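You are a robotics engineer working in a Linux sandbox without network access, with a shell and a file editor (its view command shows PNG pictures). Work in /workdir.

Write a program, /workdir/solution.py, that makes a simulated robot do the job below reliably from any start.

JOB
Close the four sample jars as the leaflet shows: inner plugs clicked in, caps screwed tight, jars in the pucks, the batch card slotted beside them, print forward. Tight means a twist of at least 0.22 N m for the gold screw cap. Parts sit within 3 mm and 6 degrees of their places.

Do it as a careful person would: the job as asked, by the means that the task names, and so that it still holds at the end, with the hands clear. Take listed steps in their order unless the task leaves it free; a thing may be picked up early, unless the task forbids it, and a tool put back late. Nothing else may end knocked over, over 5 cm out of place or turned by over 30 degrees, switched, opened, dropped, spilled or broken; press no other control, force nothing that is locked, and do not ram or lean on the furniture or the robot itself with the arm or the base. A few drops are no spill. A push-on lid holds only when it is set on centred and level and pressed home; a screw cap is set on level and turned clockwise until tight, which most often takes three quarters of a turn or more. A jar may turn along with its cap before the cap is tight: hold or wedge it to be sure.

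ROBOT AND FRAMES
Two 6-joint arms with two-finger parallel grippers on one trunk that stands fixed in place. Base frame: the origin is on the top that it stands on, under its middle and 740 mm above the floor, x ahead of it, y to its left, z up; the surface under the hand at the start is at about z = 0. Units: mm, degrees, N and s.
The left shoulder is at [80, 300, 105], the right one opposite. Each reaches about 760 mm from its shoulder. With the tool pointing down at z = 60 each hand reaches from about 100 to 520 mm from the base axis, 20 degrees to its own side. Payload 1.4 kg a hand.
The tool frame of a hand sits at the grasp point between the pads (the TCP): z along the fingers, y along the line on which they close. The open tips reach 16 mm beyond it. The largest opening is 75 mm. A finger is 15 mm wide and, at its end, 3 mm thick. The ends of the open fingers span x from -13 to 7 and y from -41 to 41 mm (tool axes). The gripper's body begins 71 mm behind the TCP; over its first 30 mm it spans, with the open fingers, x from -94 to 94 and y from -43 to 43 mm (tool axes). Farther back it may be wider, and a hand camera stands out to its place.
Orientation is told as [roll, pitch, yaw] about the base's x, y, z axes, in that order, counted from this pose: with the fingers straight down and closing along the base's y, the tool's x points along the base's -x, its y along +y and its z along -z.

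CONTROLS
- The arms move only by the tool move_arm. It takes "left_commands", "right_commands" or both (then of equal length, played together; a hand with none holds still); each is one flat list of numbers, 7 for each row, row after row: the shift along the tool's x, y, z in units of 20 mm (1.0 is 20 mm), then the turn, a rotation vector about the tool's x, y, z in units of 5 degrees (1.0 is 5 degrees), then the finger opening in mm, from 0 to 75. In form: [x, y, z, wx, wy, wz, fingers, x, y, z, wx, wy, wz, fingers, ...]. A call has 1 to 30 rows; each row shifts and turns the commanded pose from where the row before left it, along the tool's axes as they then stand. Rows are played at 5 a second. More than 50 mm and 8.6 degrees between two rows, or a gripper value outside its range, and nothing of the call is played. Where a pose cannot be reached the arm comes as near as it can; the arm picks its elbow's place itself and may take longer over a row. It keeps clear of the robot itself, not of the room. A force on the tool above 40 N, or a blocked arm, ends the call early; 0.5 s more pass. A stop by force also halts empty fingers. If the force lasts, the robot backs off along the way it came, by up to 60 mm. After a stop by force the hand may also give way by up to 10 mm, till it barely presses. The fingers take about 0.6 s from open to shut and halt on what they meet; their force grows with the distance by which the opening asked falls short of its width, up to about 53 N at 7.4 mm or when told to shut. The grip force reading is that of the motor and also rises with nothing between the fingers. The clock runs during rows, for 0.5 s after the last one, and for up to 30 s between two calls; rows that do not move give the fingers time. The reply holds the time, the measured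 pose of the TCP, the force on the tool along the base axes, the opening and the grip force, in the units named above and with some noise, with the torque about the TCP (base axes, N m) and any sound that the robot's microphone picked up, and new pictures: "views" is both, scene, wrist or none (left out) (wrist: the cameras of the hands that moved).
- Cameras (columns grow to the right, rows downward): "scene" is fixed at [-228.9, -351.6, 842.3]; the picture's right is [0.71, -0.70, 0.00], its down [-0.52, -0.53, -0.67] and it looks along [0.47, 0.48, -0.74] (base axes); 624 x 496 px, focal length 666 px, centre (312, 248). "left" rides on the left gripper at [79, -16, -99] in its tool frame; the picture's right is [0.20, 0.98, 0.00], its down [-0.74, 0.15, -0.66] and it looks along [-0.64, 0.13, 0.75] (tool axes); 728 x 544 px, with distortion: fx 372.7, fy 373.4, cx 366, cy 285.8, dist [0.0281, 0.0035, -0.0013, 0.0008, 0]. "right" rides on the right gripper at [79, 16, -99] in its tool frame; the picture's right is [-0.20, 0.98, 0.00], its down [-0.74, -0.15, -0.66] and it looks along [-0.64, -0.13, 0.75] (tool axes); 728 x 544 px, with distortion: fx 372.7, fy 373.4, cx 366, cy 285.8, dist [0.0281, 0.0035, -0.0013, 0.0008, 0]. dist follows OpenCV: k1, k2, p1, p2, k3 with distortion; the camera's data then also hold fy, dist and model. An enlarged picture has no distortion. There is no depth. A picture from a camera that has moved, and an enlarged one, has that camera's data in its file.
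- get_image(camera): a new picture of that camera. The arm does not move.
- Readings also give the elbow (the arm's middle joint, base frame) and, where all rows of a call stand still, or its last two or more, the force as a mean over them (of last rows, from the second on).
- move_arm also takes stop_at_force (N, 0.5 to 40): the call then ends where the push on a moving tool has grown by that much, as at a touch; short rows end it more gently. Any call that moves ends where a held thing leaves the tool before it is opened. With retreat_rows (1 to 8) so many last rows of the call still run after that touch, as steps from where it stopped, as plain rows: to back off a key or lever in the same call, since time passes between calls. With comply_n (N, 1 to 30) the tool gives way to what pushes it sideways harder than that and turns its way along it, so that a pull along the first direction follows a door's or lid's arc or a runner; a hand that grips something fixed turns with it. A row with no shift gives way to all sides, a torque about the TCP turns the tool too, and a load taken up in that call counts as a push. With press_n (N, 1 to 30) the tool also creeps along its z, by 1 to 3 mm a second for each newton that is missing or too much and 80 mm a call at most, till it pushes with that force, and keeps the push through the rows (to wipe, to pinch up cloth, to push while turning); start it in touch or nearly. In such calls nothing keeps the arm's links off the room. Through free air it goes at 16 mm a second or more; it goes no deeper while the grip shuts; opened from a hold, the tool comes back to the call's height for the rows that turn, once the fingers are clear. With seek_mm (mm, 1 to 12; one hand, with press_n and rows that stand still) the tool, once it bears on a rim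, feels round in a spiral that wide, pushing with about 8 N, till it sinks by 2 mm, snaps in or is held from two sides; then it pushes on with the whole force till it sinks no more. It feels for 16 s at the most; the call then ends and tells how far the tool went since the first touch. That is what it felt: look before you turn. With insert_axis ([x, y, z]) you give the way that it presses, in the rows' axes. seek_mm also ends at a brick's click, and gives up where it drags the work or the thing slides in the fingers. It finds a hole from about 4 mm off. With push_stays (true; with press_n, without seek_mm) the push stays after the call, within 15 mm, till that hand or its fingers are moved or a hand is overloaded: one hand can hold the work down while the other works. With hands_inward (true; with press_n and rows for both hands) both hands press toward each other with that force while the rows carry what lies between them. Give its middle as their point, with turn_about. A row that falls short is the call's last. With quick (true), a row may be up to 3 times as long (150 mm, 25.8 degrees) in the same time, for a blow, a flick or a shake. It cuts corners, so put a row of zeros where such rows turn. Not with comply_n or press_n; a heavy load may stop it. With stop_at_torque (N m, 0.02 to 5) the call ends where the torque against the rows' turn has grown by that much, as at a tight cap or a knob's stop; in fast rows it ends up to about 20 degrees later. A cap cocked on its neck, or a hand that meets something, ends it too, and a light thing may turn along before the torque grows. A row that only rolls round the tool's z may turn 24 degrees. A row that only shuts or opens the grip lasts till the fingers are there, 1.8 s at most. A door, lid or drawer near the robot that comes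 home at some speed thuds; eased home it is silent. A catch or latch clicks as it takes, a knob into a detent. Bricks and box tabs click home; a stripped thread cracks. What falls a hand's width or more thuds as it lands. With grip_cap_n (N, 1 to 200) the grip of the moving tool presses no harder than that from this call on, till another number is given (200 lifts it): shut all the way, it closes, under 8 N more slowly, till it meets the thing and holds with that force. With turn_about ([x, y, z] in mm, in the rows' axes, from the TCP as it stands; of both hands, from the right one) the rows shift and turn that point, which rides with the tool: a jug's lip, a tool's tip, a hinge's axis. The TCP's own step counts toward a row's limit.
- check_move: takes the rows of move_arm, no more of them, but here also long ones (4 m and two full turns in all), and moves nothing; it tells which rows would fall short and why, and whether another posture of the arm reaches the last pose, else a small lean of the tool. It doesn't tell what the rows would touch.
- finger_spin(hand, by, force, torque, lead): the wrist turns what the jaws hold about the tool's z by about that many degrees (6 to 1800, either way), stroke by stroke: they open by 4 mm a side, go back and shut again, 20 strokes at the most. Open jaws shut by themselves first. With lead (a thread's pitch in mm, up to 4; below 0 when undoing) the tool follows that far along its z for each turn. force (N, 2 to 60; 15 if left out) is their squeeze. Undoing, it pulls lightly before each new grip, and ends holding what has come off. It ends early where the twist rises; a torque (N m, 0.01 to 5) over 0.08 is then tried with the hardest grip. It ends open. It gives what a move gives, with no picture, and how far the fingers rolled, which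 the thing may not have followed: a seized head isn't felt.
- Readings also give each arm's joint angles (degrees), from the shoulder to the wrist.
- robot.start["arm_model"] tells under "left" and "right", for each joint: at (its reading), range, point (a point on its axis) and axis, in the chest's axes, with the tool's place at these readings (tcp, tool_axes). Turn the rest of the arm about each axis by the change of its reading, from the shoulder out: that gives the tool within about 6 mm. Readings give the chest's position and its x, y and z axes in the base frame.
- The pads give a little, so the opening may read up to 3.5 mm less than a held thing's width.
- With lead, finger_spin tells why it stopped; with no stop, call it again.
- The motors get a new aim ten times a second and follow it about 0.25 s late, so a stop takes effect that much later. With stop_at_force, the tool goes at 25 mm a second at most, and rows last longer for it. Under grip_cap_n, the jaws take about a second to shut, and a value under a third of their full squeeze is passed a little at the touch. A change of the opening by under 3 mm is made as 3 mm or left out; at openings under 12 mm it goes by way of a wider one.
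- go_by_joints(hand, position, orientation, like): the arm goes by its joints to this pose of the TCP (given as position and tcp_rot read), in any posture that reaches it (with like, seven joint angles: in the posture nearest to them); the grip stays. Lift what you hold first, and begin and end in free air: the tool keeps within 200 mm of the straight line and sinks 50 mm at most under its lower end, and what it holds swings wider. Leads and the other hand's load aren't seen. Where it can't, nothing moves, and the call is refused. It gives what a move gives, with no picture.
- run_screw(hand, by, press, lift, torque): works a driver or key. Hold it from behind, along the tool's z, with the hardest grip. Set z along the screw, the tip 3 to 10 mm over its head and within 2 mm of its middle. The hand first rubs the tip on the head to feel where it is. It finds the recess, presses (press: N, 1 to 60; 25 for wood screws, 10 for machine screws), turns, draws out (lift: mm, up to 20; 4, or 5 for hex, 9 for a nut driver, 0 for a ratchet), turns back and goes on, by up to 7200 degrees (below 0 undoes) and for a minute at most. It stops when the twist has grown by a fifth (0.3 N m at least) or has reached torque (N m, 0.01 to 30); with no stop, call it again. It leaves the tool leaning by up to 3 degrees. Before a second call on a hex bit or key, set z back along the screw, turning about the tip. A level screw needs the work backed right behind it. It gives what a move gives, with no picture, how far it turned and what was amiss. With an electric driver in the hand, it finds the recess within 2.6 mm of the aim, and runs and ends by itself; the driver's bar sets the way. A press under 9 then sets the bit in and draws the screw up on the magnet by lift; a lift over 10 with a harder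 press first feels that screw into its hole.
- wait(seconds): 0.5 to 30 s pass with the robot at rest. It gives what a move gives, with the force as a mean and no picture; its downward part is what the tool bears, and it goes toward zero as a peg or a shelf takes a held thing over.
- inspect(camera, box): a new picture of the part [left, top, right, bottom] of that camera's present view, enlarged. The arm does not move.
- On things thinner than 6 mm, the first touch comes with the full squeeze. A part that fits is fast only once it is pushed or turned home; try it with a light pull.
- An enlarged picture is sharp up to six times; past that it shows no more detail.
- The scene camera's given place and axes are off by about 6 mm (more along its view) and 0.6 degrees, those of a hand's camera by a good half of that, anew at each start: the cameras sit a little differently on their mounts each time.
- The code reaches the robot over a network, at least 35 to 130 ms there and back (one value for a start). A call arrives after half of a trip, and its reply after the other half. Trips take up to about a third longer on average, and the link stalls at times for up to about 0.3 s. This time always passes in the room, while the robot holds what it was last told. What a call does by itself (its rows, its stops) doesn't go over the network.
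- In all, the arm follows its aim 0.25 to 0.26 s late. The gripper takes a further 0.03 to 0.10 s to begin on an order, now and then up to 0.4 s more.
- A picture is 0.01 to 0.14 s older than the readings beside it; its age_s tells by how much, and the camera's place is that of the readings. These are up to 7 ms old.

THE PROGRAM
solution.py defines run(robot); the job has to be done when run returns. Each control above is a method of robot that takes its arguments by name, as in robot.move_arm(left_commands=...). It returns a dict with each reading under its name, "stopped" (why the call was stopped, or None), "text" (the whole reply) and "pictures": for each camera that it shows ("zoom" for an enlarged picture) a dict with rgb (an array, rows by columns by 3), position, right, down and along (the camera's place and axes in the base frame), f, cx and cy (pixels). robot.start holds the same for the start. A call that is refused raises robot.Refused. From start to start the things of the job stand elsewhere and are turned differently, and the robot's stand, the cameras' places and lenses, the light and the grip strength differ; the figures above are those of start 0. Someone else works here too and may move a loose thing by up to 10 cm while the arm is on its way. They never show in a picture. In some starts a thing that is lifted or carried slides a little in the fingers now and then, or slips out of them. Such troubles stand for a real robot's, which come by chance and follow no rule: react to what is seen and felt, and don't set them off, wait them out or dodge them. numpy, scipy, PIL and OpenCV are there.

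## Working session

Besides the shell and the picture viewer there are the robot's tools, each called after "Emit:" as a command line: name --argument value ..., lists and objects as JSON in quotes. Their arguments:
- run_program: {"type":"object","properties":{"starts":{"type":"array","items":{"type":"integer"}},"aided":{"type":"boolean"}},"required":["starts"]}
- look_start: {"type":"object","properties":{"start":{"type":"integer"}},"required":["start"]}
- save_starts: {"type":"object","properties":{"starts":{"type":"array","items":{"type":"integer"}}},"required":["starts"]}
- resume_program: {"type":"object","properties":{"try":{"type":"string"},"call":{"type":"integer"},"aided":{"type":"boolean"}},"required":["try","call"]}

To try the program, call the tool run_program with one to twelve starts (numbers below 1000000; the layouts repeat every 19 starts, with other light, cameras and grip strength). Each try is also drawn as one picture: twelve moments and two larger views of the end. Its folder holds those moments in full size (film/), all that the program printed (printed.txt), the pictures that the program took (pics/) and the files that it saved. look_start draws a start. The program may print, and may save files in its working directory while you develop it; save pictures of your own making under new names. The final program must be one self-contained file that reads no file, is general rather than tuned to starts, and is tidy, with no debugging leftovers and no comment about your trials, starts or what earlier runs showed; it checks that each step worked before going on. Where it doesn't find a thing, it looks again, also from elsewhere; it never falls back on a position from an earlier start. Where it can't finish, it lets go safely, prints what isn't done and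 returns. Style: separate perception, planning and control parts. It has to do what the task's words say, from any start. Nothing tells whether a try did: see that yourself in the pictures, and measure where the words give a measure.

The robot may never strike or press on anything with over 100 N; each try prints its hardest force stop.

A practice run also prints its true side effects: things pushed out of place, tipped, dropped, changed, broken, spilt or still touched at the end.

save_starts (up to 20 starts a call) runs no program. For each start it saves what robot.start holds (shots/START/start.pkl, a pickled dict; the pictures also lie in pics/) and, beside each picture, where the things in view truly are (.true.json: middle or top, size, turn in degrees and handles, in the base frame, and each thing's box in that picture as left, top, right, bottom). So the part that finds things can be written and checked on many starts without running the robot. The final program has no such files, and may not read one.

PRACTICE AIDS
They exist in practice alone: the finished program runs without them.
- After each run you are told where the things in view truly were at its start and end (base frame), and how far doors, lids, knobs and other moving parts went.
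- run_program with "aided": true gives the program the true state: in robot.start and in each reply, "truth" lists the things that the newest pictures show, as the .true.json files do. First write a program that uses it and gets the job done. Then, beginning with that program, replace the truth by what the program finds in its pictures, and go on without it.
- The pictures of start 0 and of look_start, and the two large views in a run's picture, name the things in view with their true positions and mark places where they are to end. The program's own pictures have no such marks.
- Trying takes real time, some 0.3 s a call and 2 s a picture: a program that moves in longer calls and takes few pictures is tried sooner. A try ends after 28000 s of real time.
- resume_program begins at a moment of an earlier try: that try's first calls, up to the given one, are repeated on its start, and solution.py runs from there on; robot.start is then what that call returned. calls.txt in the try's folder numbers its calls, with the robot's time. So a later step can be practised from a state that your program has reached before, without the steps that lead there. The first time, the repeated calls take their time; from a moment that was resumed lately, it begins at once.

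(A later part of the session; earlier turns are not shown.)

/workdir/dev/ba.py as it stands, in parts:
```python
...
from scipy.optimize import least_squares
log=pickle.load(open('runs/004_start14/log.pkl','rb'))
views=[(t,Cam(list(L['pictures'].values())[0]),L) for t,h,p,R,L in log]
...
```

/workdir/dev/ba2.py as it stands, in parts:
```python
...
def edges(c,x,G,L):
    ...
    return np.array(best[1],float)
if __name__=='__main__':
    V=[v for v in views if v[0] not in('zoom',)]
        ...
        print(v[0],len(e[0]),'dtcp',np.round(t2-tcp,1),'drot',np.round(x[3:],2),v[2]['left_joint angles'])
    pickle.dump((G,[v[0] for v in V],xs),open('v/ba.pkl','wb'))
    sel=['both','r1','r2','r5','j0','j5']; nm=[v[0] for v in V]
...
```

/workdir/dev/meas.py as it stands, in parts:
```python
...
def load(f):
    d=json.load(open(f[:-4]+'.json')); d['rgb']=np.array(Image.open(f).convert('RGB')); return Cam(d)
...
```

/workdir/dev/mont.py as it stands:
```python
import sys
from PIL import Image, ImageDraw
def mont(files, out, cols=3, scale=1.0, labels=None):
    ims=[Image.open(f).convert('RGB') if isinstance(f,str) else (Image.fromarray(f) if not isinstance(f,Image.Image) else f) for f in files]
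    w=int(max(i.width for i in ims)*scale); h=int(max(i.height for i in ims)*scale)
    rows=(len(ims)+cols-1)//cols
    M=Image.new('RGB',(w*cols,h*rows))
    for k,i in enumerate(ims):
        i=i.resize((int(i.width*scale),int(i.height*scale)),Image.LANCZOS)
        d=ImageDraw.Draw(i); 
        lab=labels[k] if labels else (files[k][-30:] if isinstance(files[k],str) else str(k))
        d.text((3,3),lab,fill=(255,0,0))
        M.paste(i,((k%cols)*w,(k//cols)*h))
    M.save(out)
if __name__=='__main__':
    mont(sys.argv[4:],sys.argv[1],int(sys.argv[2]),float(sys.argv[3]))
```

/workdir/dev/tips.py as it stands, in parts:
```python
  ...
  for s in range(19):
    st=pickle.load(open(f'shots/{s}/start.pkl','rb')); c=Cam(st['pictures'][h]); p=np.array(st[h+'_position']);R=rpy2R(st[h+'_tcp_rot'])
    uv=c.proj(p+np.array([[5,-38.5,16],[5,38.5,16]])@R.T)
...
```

View /workdir/v/a.png

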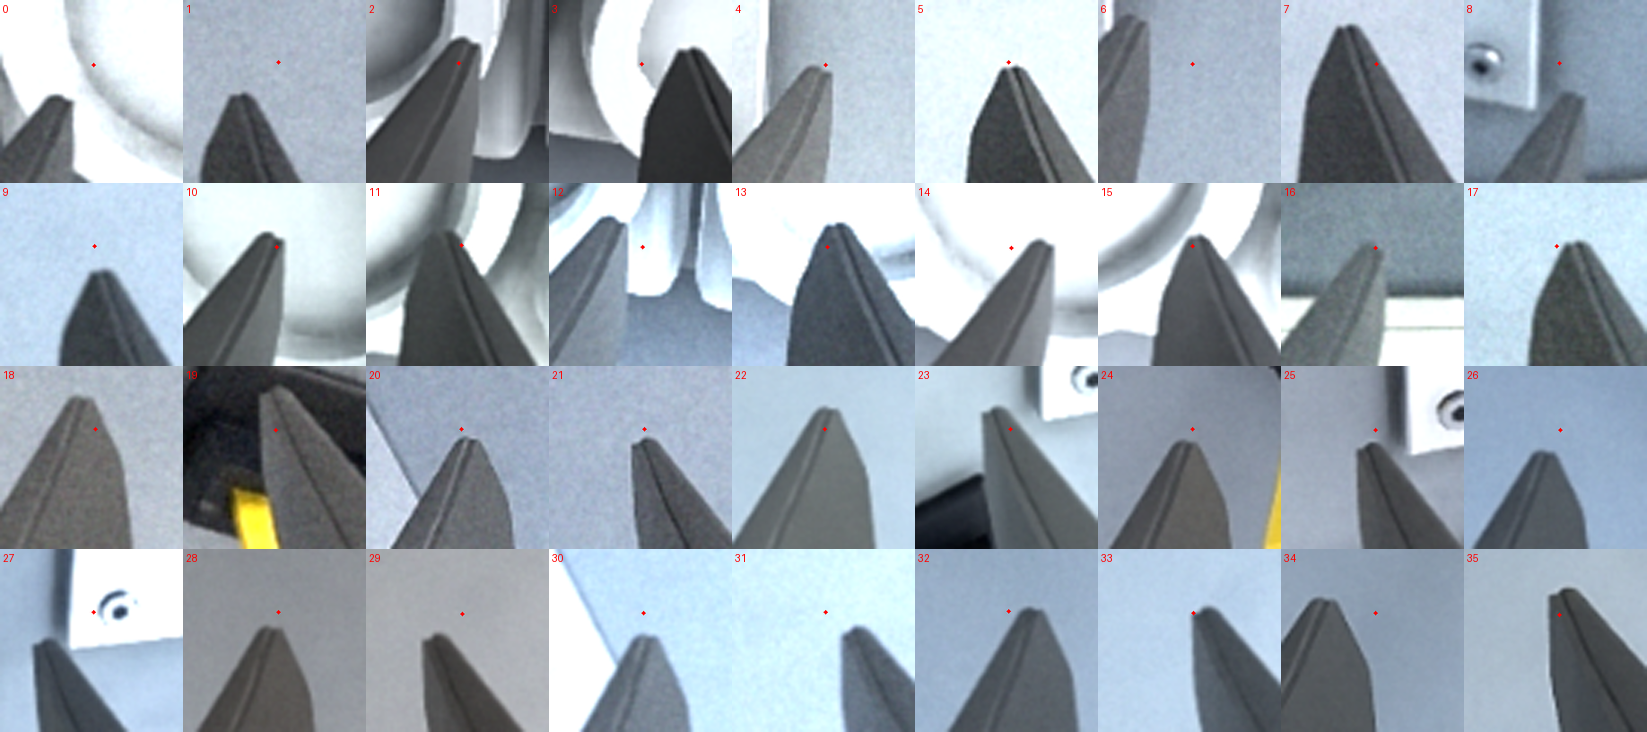

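```bash
cd /workdir; mkdir -p src
cat > src/10_geometry.py <<'E'
import math
from dataclasses import dataclass, field

import cv2
import numpy as np
from scipy.ndimage import gaussian_filter1d, map_coordinates, maximum_filter
from scipy.spatial.transform import Rotation

# =============================================================================
# Geometry (mm and degrees; a pose is a 4 x 4 matrix, a twist is shift + turn)
# =============================================================================

UP = np.array([0.0, 0.0, 1.0])
FINGERS_DOWN = np.diag([-1.0, 1.0, -1.0])


def turn(vector):
    """Rotation matrix of a rotation vector."""
    return cv2.Rodrigues(np.radians(np.asarray(vector, float)))[0]


def turn_vector(matrix):
    return np.degrees(Rotation.from_matrix(matrix).as_rotvec())


def pose(position=(0, 0, 0), rotation=None):
    result = np.eye(4)
    result[:3, 3] = position
    if rotation is not None:
        result[:3, :3] = rotation
    return result


def inverse(a):
    return pose(-a[:3, :3].T @ a[:3, 3], a[:3, :3].T)


def apply(a, points):
    return np.asarray(points, float) @ a[:3, :3].T + a[:3, 3]


def shifted(a, shift):
    return pose(a[:3, 3] + shift, a[:3, :3])


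def raised(a, height):
    return shifted(a, height * UP)


def twist_pose(twist):
    return pose(twist[:3], turn(twist[3:]))


def twist_between(a, b):
    """The twist, in the axes of pose a, that leads to pose b."""
    step = inverse(a) @ b
    return np.r_[step[:3, 3], turn_vector(step[:3, :3])]


def twist_transfer(a):
    """Matrix that rewrites a small twist of frame a as one of its parent frame."""
    rotation = a[:3, :3]
    result = np.zeros((6, 6))
    result[:3, :3] = result[3:, 3:] = rotation
    result[:3, 3:] = np.radians(np.cross(a[:3, 3], rotation.T).T)
    return result


def turned_about(a, point, vector):
    """Pose a, turned about a point; the point and the rotation vector are in the parent frame."""
    rotation = turn(vector)
    return pose(point + rotation @ (a[:3, 3] - point), rotation @ a[:3, :3])


def hand_rotation(heading, lean):
    """Fingers down, hand turned to a heading, fingertips swung forward by the lean."""
    return turn([0, 0, heading]) @ turn([0, -lean, 0]) @ FINGERS_DOWN


def bearing(vector):
    return math.degrees(math.atan2(vector[1], vector[0]))


def direction(angle):
    return np.array([math.cos(math.radians(angle)), math.sin(math.radians(angle)), 0.0])


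def wrapped(angle):
    return (angle + 180.0) % 360.0 - 180.0


def tilt_of(a):
    return math.degrees(math.acos(np.clip(a[2, 2], -1, 1)))


def gap(a, b):
    """Horizontal distance between two points."""
    return math.hypot(a[0] - b[0], a[1] - b[1])


def spread(*deviations):
    """Covariance with these standard deviations."""
    return np.diag(np.square(np.array(deviations, float)))


class Kinematics:
    """Forward and inverse kinematics of one arm, from the robot's own description."""

    JOINTS = [0, 1, 3, 4, 5, 6]

    def __init__(self, start, side):
        model = start["arm_model"][side]
        chest = pose(start["chest position"], np.array(start["chest axes"]).T)
        self.zero = np.array(model["at"])[self.JOINTS]
        self.limits = np.array(model["range"])[self.JOINTS]
        self.points = apply(chest, np.array(model["point"])[self.JOINTS])
        axes = np.array(model["axis"])[self.JOINTS] @ chest[:3, :3].T
        self.axes = axes / np.linalg.norm(axes, axis=1)[:, None]
        tool_axes = Rotation.from_matrix(np.array(model["tool_axes"]).T).as_matrix()
        self.tool = chest @ pose(model["tcp"], tool_axes)
        self.base = self.points[0] * [1, 1, 0]
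        self._measure_links()

    def _measure_links(self):
        """Link geometry in a reference posture: arm pointing ahead, wrist not swung aside."""
        self.reference = self.zero.copy()
        self.reference[0] -= (bearing(self.axes[1]) - 90.0) / self.axes[0, 2]
        self.reference[4] = self.limits[4].mean()
        tool, points, axes = self.chain(self.reference)
        centre = points[5] + axes[5] * ((points[4] - points[5]) @ axes[5])
        self.wrist_in_tool = apply(inverse(tool), centre)
        self.wrist_axes = np.array([axes[4], axes[1], np.cross(axes[4], axes[1])]).T
        self.roll_sign = np.sign(axes[5] @ self.wrist_axes[:, 2])
        self.reference_rotation = tool[:3, :3]
        plane = [complex(p[2], p[0] - self.base[0]) for p in (*points[1:4], centre)]
        self.shoulder, self.links = plane[0], np.diff(plane)

    def chain(self, angles):
        """The tool's pose, and a point on and the direction of each joint's axis."""
        moved, points, axes = np.eye(4), [], []
        for point, axis, change in zip(self.points, self.axes, angles - self.zero):
            points.append(apply(moved, point))
            axes.append(moved[:3, :3] @ axis)
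            moved = moved @ turned_about(np.eye(4), point, axis * change)
        return moved @ self.tool, np.array(points), np.array(axes)

    def solve(self, tool):
        """Joint angles for a tool pose (elbow up), and how many degrees they keep from their limits."""
        centre = apply(tool, self.wrist_in_tool) - self.base
        swing = bearing(centre)
        wrist = self.wrist_axes.T @ turn([0, 0, -swing]) @ tool[:3, :3] @ self.reference_rotation.T @ self.wrist_axes
        pitch = math.atan2(wrist[0, 2], wrist[2, 2])
        aside = math.asin(np.clip(-wrist[1, 2], -1, 1))
        roll = math.atan2(wrist[1, 0], wrist[1, 1])
        reach = complex(centre[2], math.hypot(centre[0], centre[1])) - self.shoulder - self.links[2] * np.exp(1j * pitch)
        upper, fore = abs(self.links[0]), abs(self.links[1])
        cosine = (abs(reach) ** 2 - upper ** 2 - fore ** 2) / (2 * upper * fore)
        bend = math.acos(np.clip(cosine, -1, 1))
        upper_angle = np.angle(reach) - math.atan2(fore * math.sin(bend), upper + fore * math.cos(bend))
        first = upper_angle - np.angle(self.links[0])
        second = upper_angle + bend - np.angle(self.links[1])
        changes = np.degrees([0, first, second - first, pitch - second, aside, roll * self.roll_sign])
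        changes[0] = swing * self.axes[0, 2]
        angles = wrapped(self.reference + changes)
        margin = min((angles - self.limits[:, 0]).min(), (self.limits[:, 1] - angles).min(), math.degrees(bend) - 18.0)
        return angles, margin if abs(cosine) <= 1 else -90.0
E
python3 - <<'E'
import pickle,time
exec(open('src/10_geometry.py').read())
st=pickle.load(open('shots/0/start.pkl','rb'))
rng=np.random.default_rng(0)
for h in('left','right'):
    K=Kinematics(st,h); print(K.wrist_in_tool,K.links,K.shoulder,K.base)
    E=[]
    for i in range(200):
        q=np.array([rng.uniform(-70,70),rng.uniform(-10,50),rng.uniform(50,120),rng.uniform(10,85),rng.uniform(40,140),rng.uniform(-110,110)])
        T=K.chain(q)[0]; q2,m=K.solve(T); E.append(np.abs(q2-q))
    print(np.max(E,0))
t=time.time()
for i in range(1000): K.solve(T)
print(time.time()-t)
K=Kinematics(st,'left')
for lean in (0,10,15,20,25):
  for z in (30,75,95,115,135):
    print(lean,z,[max([r for r in range(200,620,5) if K.solve(pose([60+r,300,z],hand_rotation(hd,lean)))[1]>3] or [0]) for hd in (0,30,45,60,90,110)])
E
```

```text
[-4.40028443e+01  2.73684860e-02 -1.66296897e+02] [237.9       +114.50213773j  10.3       +252.00444902j
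 -73.93206478  -1.83589887j] (104.8+20.000863086810377j) [ 59.9 300.    0. ]
[0.0192023  0.01821333 0.02454171 0.01275269 0.01462001 0.0131846 ]
[-4.40489969e+01  3.71369056e-02 -1.66276297e+02] [236.6       +117.10209186j  18.4       +251.60447086j
 -73.97472291  -2.30082983j] (104.8+20.000241898819077j) [  59.9 -300.     0. ]
[0.00437811 0.00610879 0.00884502 0.00985597 0.00450543 0.00510853]
0.03684854507446289
0 30 [455, 460, 465, 475, 495, 510]
0 75 [425, 430, 435, 445, 465, 480]
0 95 [405, 410, 415, 425, 445, 460]
0 115 [380, 385, 390, 400, 420, 435]
0 135 [350, 355, 360, 370, 390, 405]
10 30 [495, 495, 495, 495, 495, 490]
10 75 [475, 475, 475, 475, 465, 450]
10 95 [465, 465, 465, 460, 445, 430]
10 115 [455, 450, 445, 440, 420, 400]
10 135 [435, 430, 425, 415, 385, 355]
15 30 [515, 515, 510, 505, 495, 475]
15 75 [495, 495, 490, 485, 460, 435]
15 95 [490, 485, 480, 475, 440, 410]
15 115 [475, 475, 470, 460, 415, 370]
15 135 [465, 460, 450, 435, 380, 305]
20 30 [540, 530, 525, 515, 495, 460]
20 75 [520, 515, 505, 500, 460, 415]
20 95 [510, 505, 495, 490, 440, 385]
20 115 [500, 495, 485, 475, 410, 335]
20 135 [485, 480, 475, 455, 375, 0]
25 30 [560, 550, 540, 525, 490, 0]
25 75 [545, 535, 525, 510, 455, 0]
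25 95 [535, 525, 515, 500, 435, 0]
25 115 [525, 515, 500, 490, 405, 0]
25 135 [510, 500, 490, 475, 365, 0]
```

```bash
cd /workdir; cat > src/20_vision.py <<'E'


# =============================================================================
# Perception: pictures, outlines, and fitting one to the other
# =============================================================================

class View:
    """One picture with its lens and the pose that its camera is believed to have."""

    def __init__(self, picture):
        self.rgb = picture["rgb"]
        self.image = cv2.GaussianBlur(self.rgb.astype(np.float32), (0, 0), 0.7)
        self.size = np.array(self.rgb.shape[1::-1])
        self.focal = np.array([picture["f"], picture.get("fy", picture["f"])], float)
        self.centre = np.array([picture["cx"], picture["cy"]]) - 0.5
        self.distortion = np.array(picture.get("dist", [0] * 5), float)
        axes = np.array([picture["right"], picture["down"], picture["along"]]).T
        self.told_pose = pose(picture["position"], Rotation.from_matrix(axes).as_matrix())
        self.pose = self.told_pose
        self.hidden = np.zeros(self.rgb.shape[:2], bool)

    def pixels(self, local):
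        """Pixels of points given in the camera's frame; points behind it land far outside."""
        depth = np.maximum(local[..., 2], 1.0)
        x, y = np.clip(local[..., 0] / depth, -3, 3), np.clip(local[..., 1] / depth, -3, 3)
        k1, k2, p1, p2 = self.distortion[:4]
        r2 = x * x + y * y
        gain = 1 + k1 * r2 + k2 * r2 * r2
        bent = np.stack([x * gain + 2 * p1 * x * y + p2 * (r2 + 2 * x * x),
                         y * gain + p1 * (r2 + 2 * y * y) + 2 * p2 * x * y], -1)
        return np.where(local[..., 2:] > 1.0, bent * self.focal + self.centre, -1e4)

    def project(self, points):
        return self.pixels(apply(inverse(self.pose), points))

    def shows(self, pixels, border=2):
        """Which pixels lie in the picture and are not hidden by the camera's own hand."""
        inside = ((pixels >= border) & (pixels < self.size - 1 - border)).all(-1)
        index = np.clip(pixels, 0, self.size - 1).astype(int)
        return inside & ~self.hidden[index[..., 1], index[..., 0]]

    def sample(self, pixels):
        flat = pixels.reshape(-1, 2)[:, ::-1].T
        planes = [map_coordinates(self.image[..., c], flat, order=1, mode="nearest") for c in range(3)]
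        return np.stack(planes, -1).reshape(pixels.shape[:-1] + (3,))

    def colours(self, points):
        """Colours at those of the points that the picture shows."""
        pixels = self.project(points)
        return self.sample(pixels[self.shows(pixels)])


@dataclass
class Outline:
    """Points on a thing's visible edges.

    `across` points over the edge, along the surface; `step` is +1 where it gets
    brighter that way, -1 where it gets darker and 0 where either may happen.
    """
    points: np.ndarray
    along: np.ndarray
    across: np.ndarray
    step: np.ndarray

    @classmethod
    def joined(cls, parts):
        return cls(*(np.concatenate([getattr(p, name) for p in parts]) for name in cls.__annotations__))

    @classmethod
    def circle(cls, centre, radius, step=0, count=72):
        angles = (np.arange(count) + 0.5) * 2 * np.pi / count
        outward = np.c_[np.cos(angles), np.sin(angles), np.zeros(count)]
        return cls(np.add(centre, radius * outward), np.cross(UP, outward), outward, np.full(count, step))

    @classmethod
    def line(cls, first, last, across, step=0, spacing=2.5):
        span = np.subtract(last, first)
        count = max(2, round(np.linalg.norm(span) / spacing))
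        points = first + np.linspace(0, 1, count)[:, None] * span
        along = np.tile(span / np.linalg.norm(span), (count, 1))
        return cls(points, along, np.tile(np.asarray(across, float), (count, 1)), np.full(count, step))

    def where(self, keep):
        return Outline(self.points[keep], self.along[keep], self.across[keep], self.step[keep])

    def facing(self, eye, low, high=1.0):
        """The points whose `across` is turned toward the eye by a cosine between low and high."""
        toward = (eye - self.points) * [1, 1, 0]
        cosine = (toward * self.across).sum(1) / np.maximum(np.linalg.norm(toward, axis=1), 1e-6)
        return self.where((cosine >= low) & (cosine <= high))

    def clear_of(self, eye, cylinders):
        """The points that no upright cylinder (x, y, radius, bottom, top) hides from the eye."""
        keep = np.ones(len(self.points), bool)
        ray = eye - self.points
        flat = np.maximum((ray[:, :2] ** 2).sum(1), 1e-6)
        for x, y, radius, bottom, top in cylinders:
            enter, leave = [np.clip((z - self.points[:, 2]) / ray[:, 2], 0, 1) for z in (bottom, top)]
            offset = np.array([x, y]) - self.points[:, :2]
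            nearest = np.clip((offset * ray[:, :2]).sum(1) / flat, enter, leave)
            keep &= (np.linalg.norm(offset - nearest[:, None] * ray[:, :2], axis=1) > radius) | (leave <= enter)
        return self.where(keep)


@dataclass
class Fit:
    """A thing's pose in the camera's frame, and how well the picture bears it out."""
    in_camera: np.ndarray
    information: np.ndarray
    support: float
    count: int

    def good(self, support, count):
        return self.support >= support and self.count >= count


class EdgeFitter:
    """Moves an outline until it lies on the edges of a picture."""

    WEAKEST_EDGE = 1.5      # grey levels per pixel
    EDGE_NOISE = 0.35       # pixels
    INDEPENDENT_POINTS = 60

    def __init__(self, view, outline_for):
        """`outline_for(eye)` gives the outline as seen from a point in the thing's own frame."""
        self.view, self.outline_for = view, outline_for

    def _visible(self, in_camera):
        outline = self.outline_for(inverse(in_camera)[:3, 3])
        outline = outline.where(self.view.shows(self.view.pixels(apply(in_camera, outline.points)), border=4))
        at, ahead, beyond = [self.view.pixels(apply(in_camera, outline.points + 0.1 * offset))
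                             for offset in (0.0, outline.along, outline.across)]
        normal = (ahead - at)[:, ::-1] * [1, -1]
        normal /= np.maximum(np.linalg.norm(normal, axis=1), 1e-9)[:, None]
        normal *= np.where(((beyond - at) * normal).sum(1) < 0, -1, 1)[:, None]
        return outline, at, normal

    def _edge_strength(self, outline, at, normal, offsets):
        profile = self.view.sample(at[:, None] + normal[:, None] * offsets[None, :, None])
        spacing = offsets[1] - offsets[0]
        slope = gaussian_filter1d(profile, 0.5 / spacing, axis=1, order=1, mode="nearest") / spacing
        either_way = np.sqrt((slope ** 2).mean(2))
        return np.where(outline.step[:, None] == 0, either_way, slope.mean(2) * outline.step[:, None])

    def _jacobian(self, in_camera, points, normal):
        local = apply(in_camera, points)
        scaled = normal * self.view.focal / local[:, 2:]
        pull = np.c_[scaled, -(scaled * local[:, :2]).sum(1) / local[:, 2]] @ in_camera[:3, :3]
        return np.c_[pull, np.radians(np.cross(points, pull))]

    def search(self, guess, spans, stride):
        """The best of a grid of shifts of the guess, up to `spans` along the thing's axes."""
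        outline, at, normal = self._visible(guess)
        if len(at) < 10:
            return guess
        grid = [np.arange(-(span // stride), span // stride + 1) * stride for span in spans]
        shifts = np.stack(np.meshgrid(*grid), -1).reshape(-1, 3)
        moves = self._jacobian(guess, outline.points, normal)[:, :3] @ shifts.T
        reach = math.ceil(min(np.abs(moves).max(), 60.0)) + 2
        strength = self._edge_strength(outline, at, normal, np.arange(-reach, reach + 0.1, 0.5))
        strength = gaussian_filter1d(strength / (np.abs(strength) + 6.0), 1.5, axis=1)
        index = np.clip(np.round((moves + reach) * 2).astype(int), 0, strength.shape[1] - 1)
        return guess @ pose(shifts[np.take_along_axis(strength, index, 1).sum(0).argmax()])

    def refine(self, guess, covariance, first=None, reaches=(5.0, 4.0, 3.0, 2.0, 2.0, 1.5)):
        """Robust least squares on the edges near the outline; `covariance` is that of the guess."""
        current = guess if first is None else first
        prior = np.linalg.inv(covariance)
        for reach in reaches:
            outline, at, normal = self._visible(current)
            if len(at) < 10:
                return Fit(guess, np.zeros((6, 6)), 0.0, 0)
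            offsets = np.arange(-reach - 0.75, reach + 0.8, 0.25)
            strength = self._edge_strength(outline, at, normal, offsets)
            peak = (strength[:, 1:-1] >= strength[:, :-2]) & (strength[:, 1:-1] > strength[:, 2:])
            merit = np.where(peak, strength[:, 1:-1], 0.0) * np.exp(-0.5 * (offsets[1:-1] / reach) ** 2)
            found = merit.max(1) > self.WEAKEST_EDGE
            miss = offsets[1:-1][merit.argmax(1)]
            jacobian = self._jacobian(current, outline.points, normal)
            worth = found * min(1.0, self.INDEPENDENT_POINTS / max(found.sum(), 1)) / self.EDGE_NOISE ** 2
            back, change = twist_between(current, guess), np.zeros(6)
            for _ in range(4):
                weight = worth / (1 + ((miss - jacobian @ change) / (0.3 * reach)) ** 2)
                information = jacobian.T @ (jacobian * weight[:, None])
                change = np.linalg.solve(information + prior, jacobian.T @ (weight * miss) + prior @ back)
            current = current @ twist_pose(change)
        close = found & (np.abs(miss - jacobian @ change) < 0.8)
        return Fit(current, information, close.mean(), int(close.sum()))
E
cat > dev/lib.py <<'E'
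import glob,pickle,json,sys,time
sys.path.insert(0,'/workdir/dev')
for _f in sorted(glob.glob('/workdir/src/*.py')): exec(compile(open(_f).read(),_f,'exec'))
from mont import mont
from PIL import Image
def loadpic(f):
    d=json.load(open(f[:-4]+'.json')); d['rgb']=np.array(Image.open(f).convert('RGB')); return d
def rd(L,h): return pose(L[h+'_position'],Rotation.from_euler('xyz',L[h+'_tcp_rot'],degrees=True).as_matrix()@FINGERS_DOWN)
def dots(view,pix,k=1,im=None,col=(255,0,0),gain=1):
    if im is None: im=cv2.resize(np.clip(view.rgb*float(gain),0,255).astype(np.uint8),None,fx=k,fy=k,interpolation=cv2.INTER_CUBIC)
    for u,v in (np.reshape(pix,(-1,2))+.5)*k-.5:
        if abs(u)<5e3 and abs(v)<5e3: cv2.circle(im,(int(u*16),int(v*16)),12,col,-1,cv2.LINE_AA,4)
    return im
def rays(view,uv):
    K=np.array([[view.focal[0],0,view.centre[0]],[0,view.focal[1],view.centre[1]],[0,0,1]])
    n=cv2.undistortPoints(np.array(uv,float).reshape(-1,1,2),K,view.distortion)[:,0]
    return np.c_[n,np.ones(len(n))]
np.set_printoptions(precision=2,suppress=True,linewidth=170)
E
python3 - <<'E'
exec(open('dev/lib.py').read())
ims=[]
for s,h in((5,'left'),(11,'right')):
    st=pickle.load(open(f'shots/{s}/start.pkl','rb')); v=View(st['pictures'][h])
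    im=cv2.resize(np.clip(v.rgb*1.7,0,255).astype(np.uint8),None,fx=1.3,fy=1.3,interpolation=cv2.INTER_CUBIC)
    for x in range(0,728,50): cv2.line(im,(int(x*1.3),0),(int(x*1.3),10),(255,0,0)); cv2.putText(im,str(x),(int(x*1.3),22),0,.4,(255,0,0))
    for y in range(50,544,50): cv2.line(im,(0,int(y*1.3)),(10,int(y*1.3)),(255,0,0)); cv2.putText(im,str(y),(12,int(y*1.3)),0,.4,(255,0,0))
    ims.append(im)
mont(ims,'v/a.png',2,1)
E
```

```text
(no output)
```

View /workdir/v/a.png

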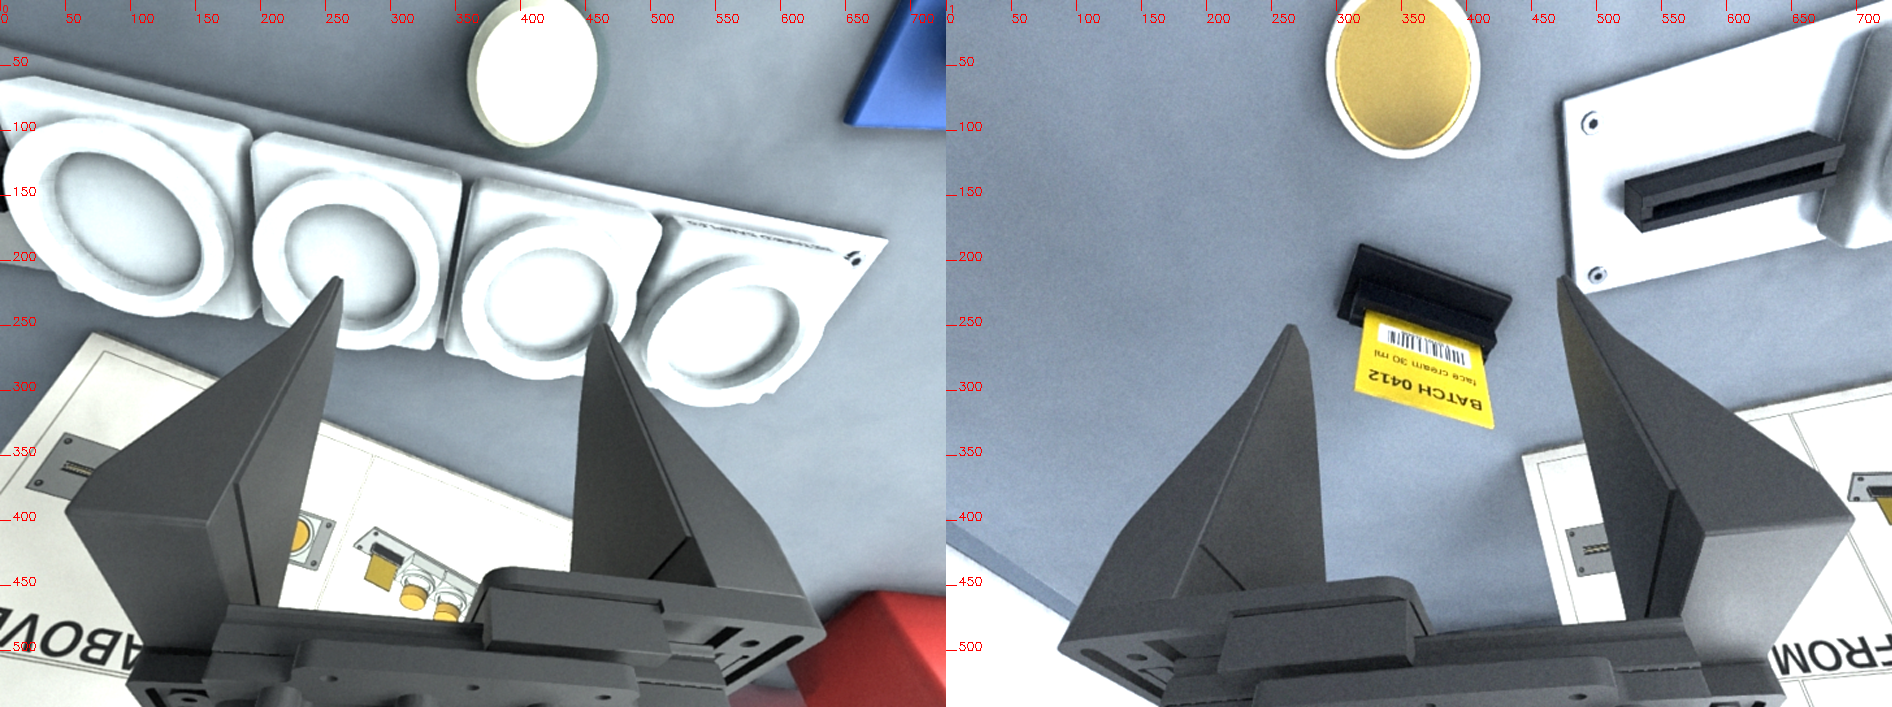

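```bash
cd /workdir; cat > dev/fing.py <<'E'
exec(open('dev/lib.py').read())
from scipy.optimize import least_squares
data=[]
for s in range(19):
    st=pickle.load(open(f'shots/{s}/start.pkl','rb'))
    for h in('left','right'):
        v=View(st['pictures'][h]); data.append([v,inverse(v.told_pose)@rd(st,h),st[h+'_width'],(s,h)])
log=pickle.load(open('runs/005_start14/log.pkl','rb'))
for l in log:
    if l[0]=='' and l[1]=='right' and l[4].get('pictures') and 5<l[4]['right_width']<70:
        L=l[4]; v=View(L['pictures']['right']); data.append([v,data[29][1],L['right_width'],(14,'right')])
P=dict(xa0=-5.5,xa1=-19.,xa2=-42.,xb0=5.5,xb2=5.5,t0=2.,t1=7.5,z1=-6.,t2=25.,ya=0.)
def outline(P,w):
    parts=[]
    for s in(-1,1):
        y=w/2+P['ya']
        a=[np.array([P['xa0'],s*y,15]),np.array([P['xa1'],s*y,3]),np.array([P['xa2'],s*y,-20])]
        xb=lambda z:P['xb0']+(P['xb2']-P['xb0'])*(16-z)/51
        b=[np.array([xb(14),s*(y+P['t0']),14]),np.array([xb(P['z1']),s*(y+P['t1']),P['z1']]),np.array([xb(-35),s*(y+P['t2']),-35])]
        def ln(p,q,ac,n):
            o=Outline.line(p,q,ac,1,spacing=np.linalg.norm(q-p)/n); return o
        parts+=[ln(a[0],a[1],[-1,0,1],10),ln(a[1],a[2],[-1,0,1],14),ln(b[0],b[1],[0,s,0],14),ln(b[1],b[2],[0,s,0],14),
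                ln(np.array([P['xb0'],s*(y+.4),16]),np.array([P['xb0'],s*(y+1.2),16]),[0,0,1],4)]
    return Outline.joined(parts)
C=spread(3,3,3,.8,.8,.8)
cur=[None]*len(data)
for it in range(6):
    obs=[]
    for i,(v,T,w,n) in enumerate(data):
        o=outline(P,w); F=EdgeFitter(v,lambda e:o)
        f=F.refine(T,C,first=F.search(T,(7,7,7),1.0) if it<3 else cur[i],reaches=(6,5,4,3,3) if it<2 else (3,2,2,1.5)); cur[i]=f.in_camera
        oo,at,nn=F._visible(cur[i]); R=4 if it<2 else 2; off=np.arange(-R,R+.1,.25); S=F._edge_strength(oo,at,nn,off); k=S.argmax(1)
        assert len(at)==len(o.points)
        obs.append((at+nn*off[k][:,None],nn,(S.max(1)>3)&(k>0)&(k<len(off)-1),f.support))
    keys=list(P); ids=sorted(set(d[3] for d in data)); idx=[ids.index(d[3]) for d in data]
    x0=np.zeros((len(ids),6))
    for i,d in list(enumerate(data))[::-1]: x0[idx[i]]=twist_between(d[1],cur[i])
    def res(z):
        p=dict(zip(keys,z)); X=z[len(keys):].reshape(-1,6); out=[]; O={}
        for i,(v,T,w,n) in enumerate(data):
            if w not in O: O[w]=outline(p,w).points
            r=((v.pixels(apply(T@twist_pose(X[idx[i]]),O[w]))-obs[i][0])*obs[i][1]).sum(1)*obs[i][2]; out.append(np.sign(r)*np.sqrt(np.log1p((r/.5)**2)))
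        return np.concatenate(out+[(X/[2.5,2.5,2.5,.6,.6,.6]).ravel(),[(p['xb0']-5.5)/3,(p['xb2']-5.5)/3,p['ya']/.3]])
    z=least_squares(res,np.r_[list(P.values()),x0.ravel()],max_nfev=6).x
    P=dict(zip(keys,z)); X=z[len(keys):].reshape(-1,6)
    for i,d in enumerate(data): cur[i]=d[1]@twist_pose(X[idx[i]])
    print({k:round(float(v),2) for k,v in P.items()},np.round(np.mean([o[3] for o in obs]),2),X.mean(0),X.std(0))
print(np.round([o[3] for o in obs],2))
mont([dots(data[i][0],data[i][0].pixels(apply(cur[i],outline(P,data[i][2]).points)),gain=1.6)[150:500] for i in (0,9,16,23,38,40)],'v/a.png',3,.85)
E
time python3 dev/fing.py
```

```text
{'xa0': -9.3, 'xa1': -19.52, 'xa2': -33.17, 'xb0': 4.79, 'xb2': 5.84, 't0': 2.84, 't1': 6.94, 'z1': -10.9, 't2': 16.31, 'ya': 0.52} 0.43 [-0.   -0.52  1.26 -0.18 -0.03 -0.12] [3.39 2.57 3.52 0.45 0.3  0.29]
{'xa0': -8.94, 'xa1': -19.58, 'xa2': -35.15, 'xb0': 4.58, 'xb2': 6.41, 't0': 2.85, 't1': 6.8, 'z1': -12.06, 't2': 15.45, 'ya': 0.56} 0.89 [ 0.   -0.49  1.5  -0.02 -0.02 -0.08] [3.38 2.57 3.59 0.42 0.2  0.25]
{'xa0': -8.96, 'xa1': -19.53, 'xa2': -35.25, 'xb0': 4.59, 'xb2': 6.35, 't0': 2.86, 't1': 6.86, 'z1': -12.1, 't2': 15.54, 'ya': 0.55} 0.91 [ 0.   -0.49  1.47 -0.03 -0.   -0.08] [3.39 2.57 3.61 0.42 0.2  0.24]
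{'xa0': -9.03, 'xa1': -19.58, 'xa2': -35.29, 'xb0': 4.58, 'xb2': 6.35, 't0': 2.85, 't1': 6.85, 'z1': -12.14, 't2': 15.52, 'ya': 0.56} 0.91 [ 0.   -0.49  1.48 -0.03 -0.   -0.08] [3.39 2.57 3.6  0.42 0.2  0.24]
{'xa0': -9.03, 'xa1': -19.59, 'xa2': -35.3, 'xb0': 4.58, 'xb2': 6.35, 't0': 2.84, 't1': 6.85, 'z1': -12.14, 't2': 15.52, 'ya': 0.57} 0.91 [ 0.   -0.49  1.49 -0.02 -0.   -0.07] [3.39 2.57 3.6  0.42 0.21 0.25]
{'xa0': -9.0, 'xa1': -19.56, 'xa2': -35.27, 'xb0': 4.57, 'xb2': 6.37, 't0': 2.85, 't1': 6.85, 'z1': -12.19, 't2': 15.49, 'ya': 0.56} 0.91 [ 0.   -0.49  1.52 -0.03 -0.   -0.08] [3.39 2.57 3.6  0.42 0.2  0.24]
[0.95 0.75 0.89 0.96 0.94 0.88 0.96 0.94 0.92 0.95 0.91 0.96 0.93 0.96 0.95 0.96 0.93 0.93 0.96 0.96 0.96 0.87 0.95 0.95 0.94 0.82 0.96 0.8  0.96 0.96 0.96 0.85 0.96
 0.98 0.94 0.88 0.96 0.79 0.77 0.72 0.79]
real	0m46.914s
user	0m56.167s
sys	0m0.687s
```

View /workdir/v/a.png

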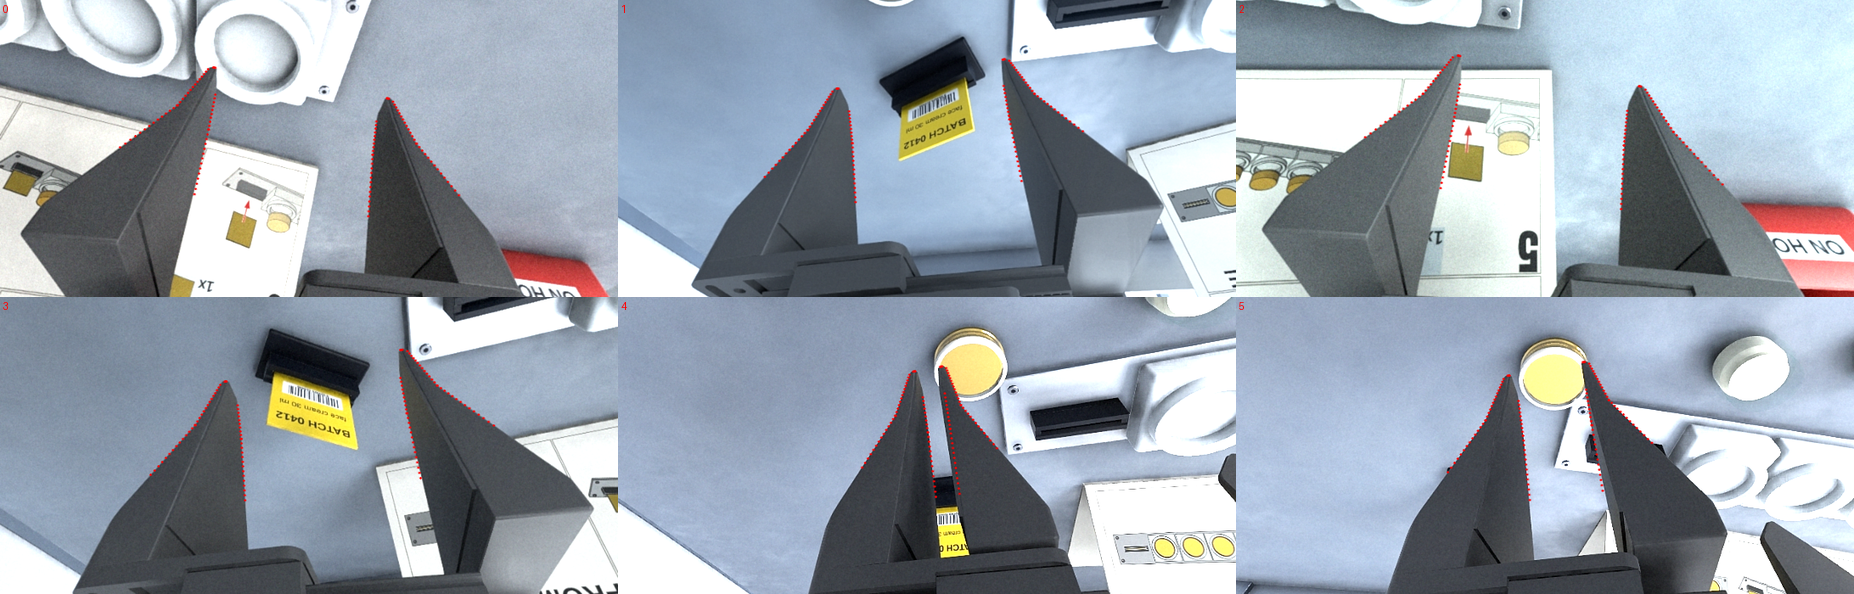

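```bash
cd /workdir; cat > dev/prof.py <<'E'
exec(open('dev/lib.py').read())
G,names,xs=pickle.load(open('v/ba.pkl','rb'))
log=pickle.load(open('runs/004_start14/log.pkl','rb'))
V={};last=None
for t,h,p,R,L in log:
    v=View(list(L['pictures'].values())[0]); n=last if t=='zoom' else t; last=n
    x=xs[names.index(n)]; v.pose=pose(v.told_pose[:3,3]+x[:3],turn(x[3:])@v.told_pose[:3,:3]); V[n+('z' if t=='zoom' else '')]=v
def rzmap(items,rr,zz,lo,hi):
    M=np.zeros((len(zz),len(rr)))
    for n,c in items:
        v=V[n]; g=cv2.GaussianBlur(v.rgb.astype(np.float32),(0,0),.8); gx=cv2.Sobel(g,-1,1,0)/8; gy=cv2.Sobel(g,-1,0,1)/8
        o=Outline.circle([0,0,0],1,count=90).facing((v.pose[:3,3]-[*c,0])*100,lo,hi)
        P=np.array([*c,0])+rr[None,:,None,None]*o.points[None,None]+zz[:,None,None,None]*UP
        a=v.project(P); t=v.project(P+.1*o.along)-a; t/=np.linalg.norm(t,axis=-1,keepdims=True)+1e-9
        af=a.reshape(len(zz),-1,2).astype(np.float32); rm=lambda I:cv2.remap(I,af[...,0],af[...,1],cv2.INTER_LINEAR).reshape(a.shape[:-1]+(3,))
        e=np.sqrt(((rm(gx)*t[...,1:]-rm(gy)*t[...,:1])**2).mean(-1)); M+=(e/(e+4)).mean(-1)
    return M/len(items)
def peaks(M,rr,zz,n=7):
    P=np.argwhere((M==maximum_filter(M,(9,7)))); P=sorted(P,key=lambda p:-M[tuple(p)])[:n]
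    return [(round(float(rr[j]),1),round(float(zz[i]),1),round(float(M[i,j]),2)) for i,j in P]
if __name__=='__main__':
    J=lambda i:(G[f'jx{i}'],G[f'jy{i}']); C=lambda i:(G[f'cx{i}'],G[f'cy{i}']); K=lambda k:(G['rx'],G['ry']+(k-1.5)*84)
    def B(i): return np.array([G['bx'],G['by']])+turn([0,0,G['byaw']])[:2,:2]@np.array([[-1,-1],[1,-1],[-1,1],[1,1]][i])*33
    sets={'cream':([('j1z',J(1)),('j2z',J(1)),('j1',J(3)),('j3',J(3)),('j3',J(0)),('c0',J(3)),('j0',J(1)),('j6',J(1))],15,29,-2,43),
          'cap':([('c0z',C(0)),('c0',C(2)),('j0',C(2)),('c0',C(0))],20,31,-2,24),
          'plug':([('board1z',B(3)),('board1',B(2)),('board0',B(3)),('board0',B(2)),('both',B(2)),('board2',B(3)),('board2',B(2))],2,25,15,30),
          'puck':([('r1z',K(2)),('r1',K(1)),('r4',K(0)),('r4',K(1)),('r0',K(3)),('j0',K(0)),('j6',K(1)),('both',K(3))],24,40,22,44)}
    ims=[]
    for k,(it,r0,r1,z0,z1) in sets.items():
        rr=np.arange(r0,r1,.1);zz=np.arange(z0,z1,.2)
        for nm,lo,hi in(('near',.15,1),('far',-1,.15)):
            M=rzmap(it,rr,zz,lo,hi); print(k,nm,peaks(M,rr,zz))
E
time python3 dev/prof.py
```

```text
cream near [(22.3, 9.4, 0.84), (22.4, 23.4, 0.67), (18.9, 31.0, 0.65), (18.9, 27.0, 0.49), (16.9, -1.8, 0.45), (23.2, 39.8, 0.38), (26.6, 2.4, 0.38)]
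cream far [(19.1, 31.2, 0.77), (26.9, 21.4, 0.33), (23.0, 9.0, 0.27), (23.0, 6.8, 0.27), (23.1, 5.6, 0.27), (27.0, 24.0, 0.27), (24.1, 7.6, 0.26)]
cap near [(27.7, 16.0, 0.86), (24.5, 21.2, 0.85), (23.4, 18.2, 0.82), (28.0, 3.6, 0.79), (26.7, 11.4, 0.74), (28.0, 21.6, 0.69), (22.8, -2.0, 0.68)]
cap far [(27.5, 20.4, 0.89), (24.7, 20.0, 0.87), (28.3, 14.8, 0.74), (24.5, 16.4, 0.71), (23.1, 17.8, 0.69), (22.9, 19.2, 0.68), (26.7, -1.0, 0.28)]
plug near [(22.3, 25.8, 0.91), (4.1, 26.6, 0.82), (17.2, 26.4, 0.79), (4.2, 19.8, 0.5), (13.3, 19.4, 0.48), (14.0, 15.6, 0.45), (14.2, 27.4, 0.44)]
plug far [(22.3, 27.2, 0.87), (4.3, 27.0, 0.7), (17.5, 27.2, 0.65), (16.5, 21.2, 0.57), (17.4, 17.4, 0.54), (13.6, 22.4, 0.51), (2.0, 15.6, 0.49)]
puck near [(27.4, 38.4, 0.83), (29.7, 41.8, 0.67), (36.5, 40.6, 0.67), (36.4, 30.0, 0.62), (36.7, 33.6, 0.59), (36.4, 22.6, 0.54), (39.9, 32.0, 0.51)]
puck far [(36.2, 41.0, 0.8), (27.4, 39.2, 0.78), (29.6, 41.0, 0.67), (24.9, 29.6, 0.62), (27.7, 30.0, 0.62), (25.4, 28.8, 0.62), (24.4, 30.4, 0.62)]
real	0m14.247s
user	0m13.603s
sys	0m1.221s
```

```bash
cd /workdir; cat > dev/slot.py <<'E'
exec(open('dev/prof.py').read().split("if __name__")[0])
def tri(obs):
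    A=np.zeros((3,3));b=np.zeros(3)
    for n,uv in obs:
        v=V[n]; r=v.pose[:3,:3]@rays(v,uv)[0]; r/=np.linalg.norm(r); M=np.eye(3)-np.outer(r,r); A+=M; b+=M@v.pose[:3,3]
    return np.linalg.solve(A,b)
def ortho(v,z,x0,x1,y0,y1,res,gain=1,gam=.5):
    X,Y=np.meshgrid(np.arange(x0,x1,res),np.arange(y0,y1,res),indexing='ij')
    a=v.project(np.stack([X+G['rx'],Y+G['ry'],0*X+z],-1)).astype(np.float32)
    im=(255*(cv2.remap(v.rgb,a[...,0],a[...,1],cv2.INTER_CUBIC)/255.)**gam).astype(np.uint8)
    for x in range(int(np.ceil(x0/10))*10,x1,10): cv2.line(im,(0,int((x-x0)/res)),(8,int((x-x0)/res)),(255,0,0)); cv2.putText(im,str(x),(10,int((x-x0)/res)+4),0,.35,(255,0,0))
    for y in range(int(np.ceil(y0/10))*10,y1,10): cv2.line(im,(int((y-y0)/res),0),(int((y-y0)/res),8),(255,0,0)); cv2.putText(im,str(-y),(int((y-y0)/res)-10,18),0,.35,(255,0,0))
    return im
mont([ortho(V[n],z,-50,50,-285,-160,.2) for z in(5,27) for n in('r5','j0','r4')],'v/a.png',3,1)
E
python3 dev/slot.py
```

```text
(no output)
```

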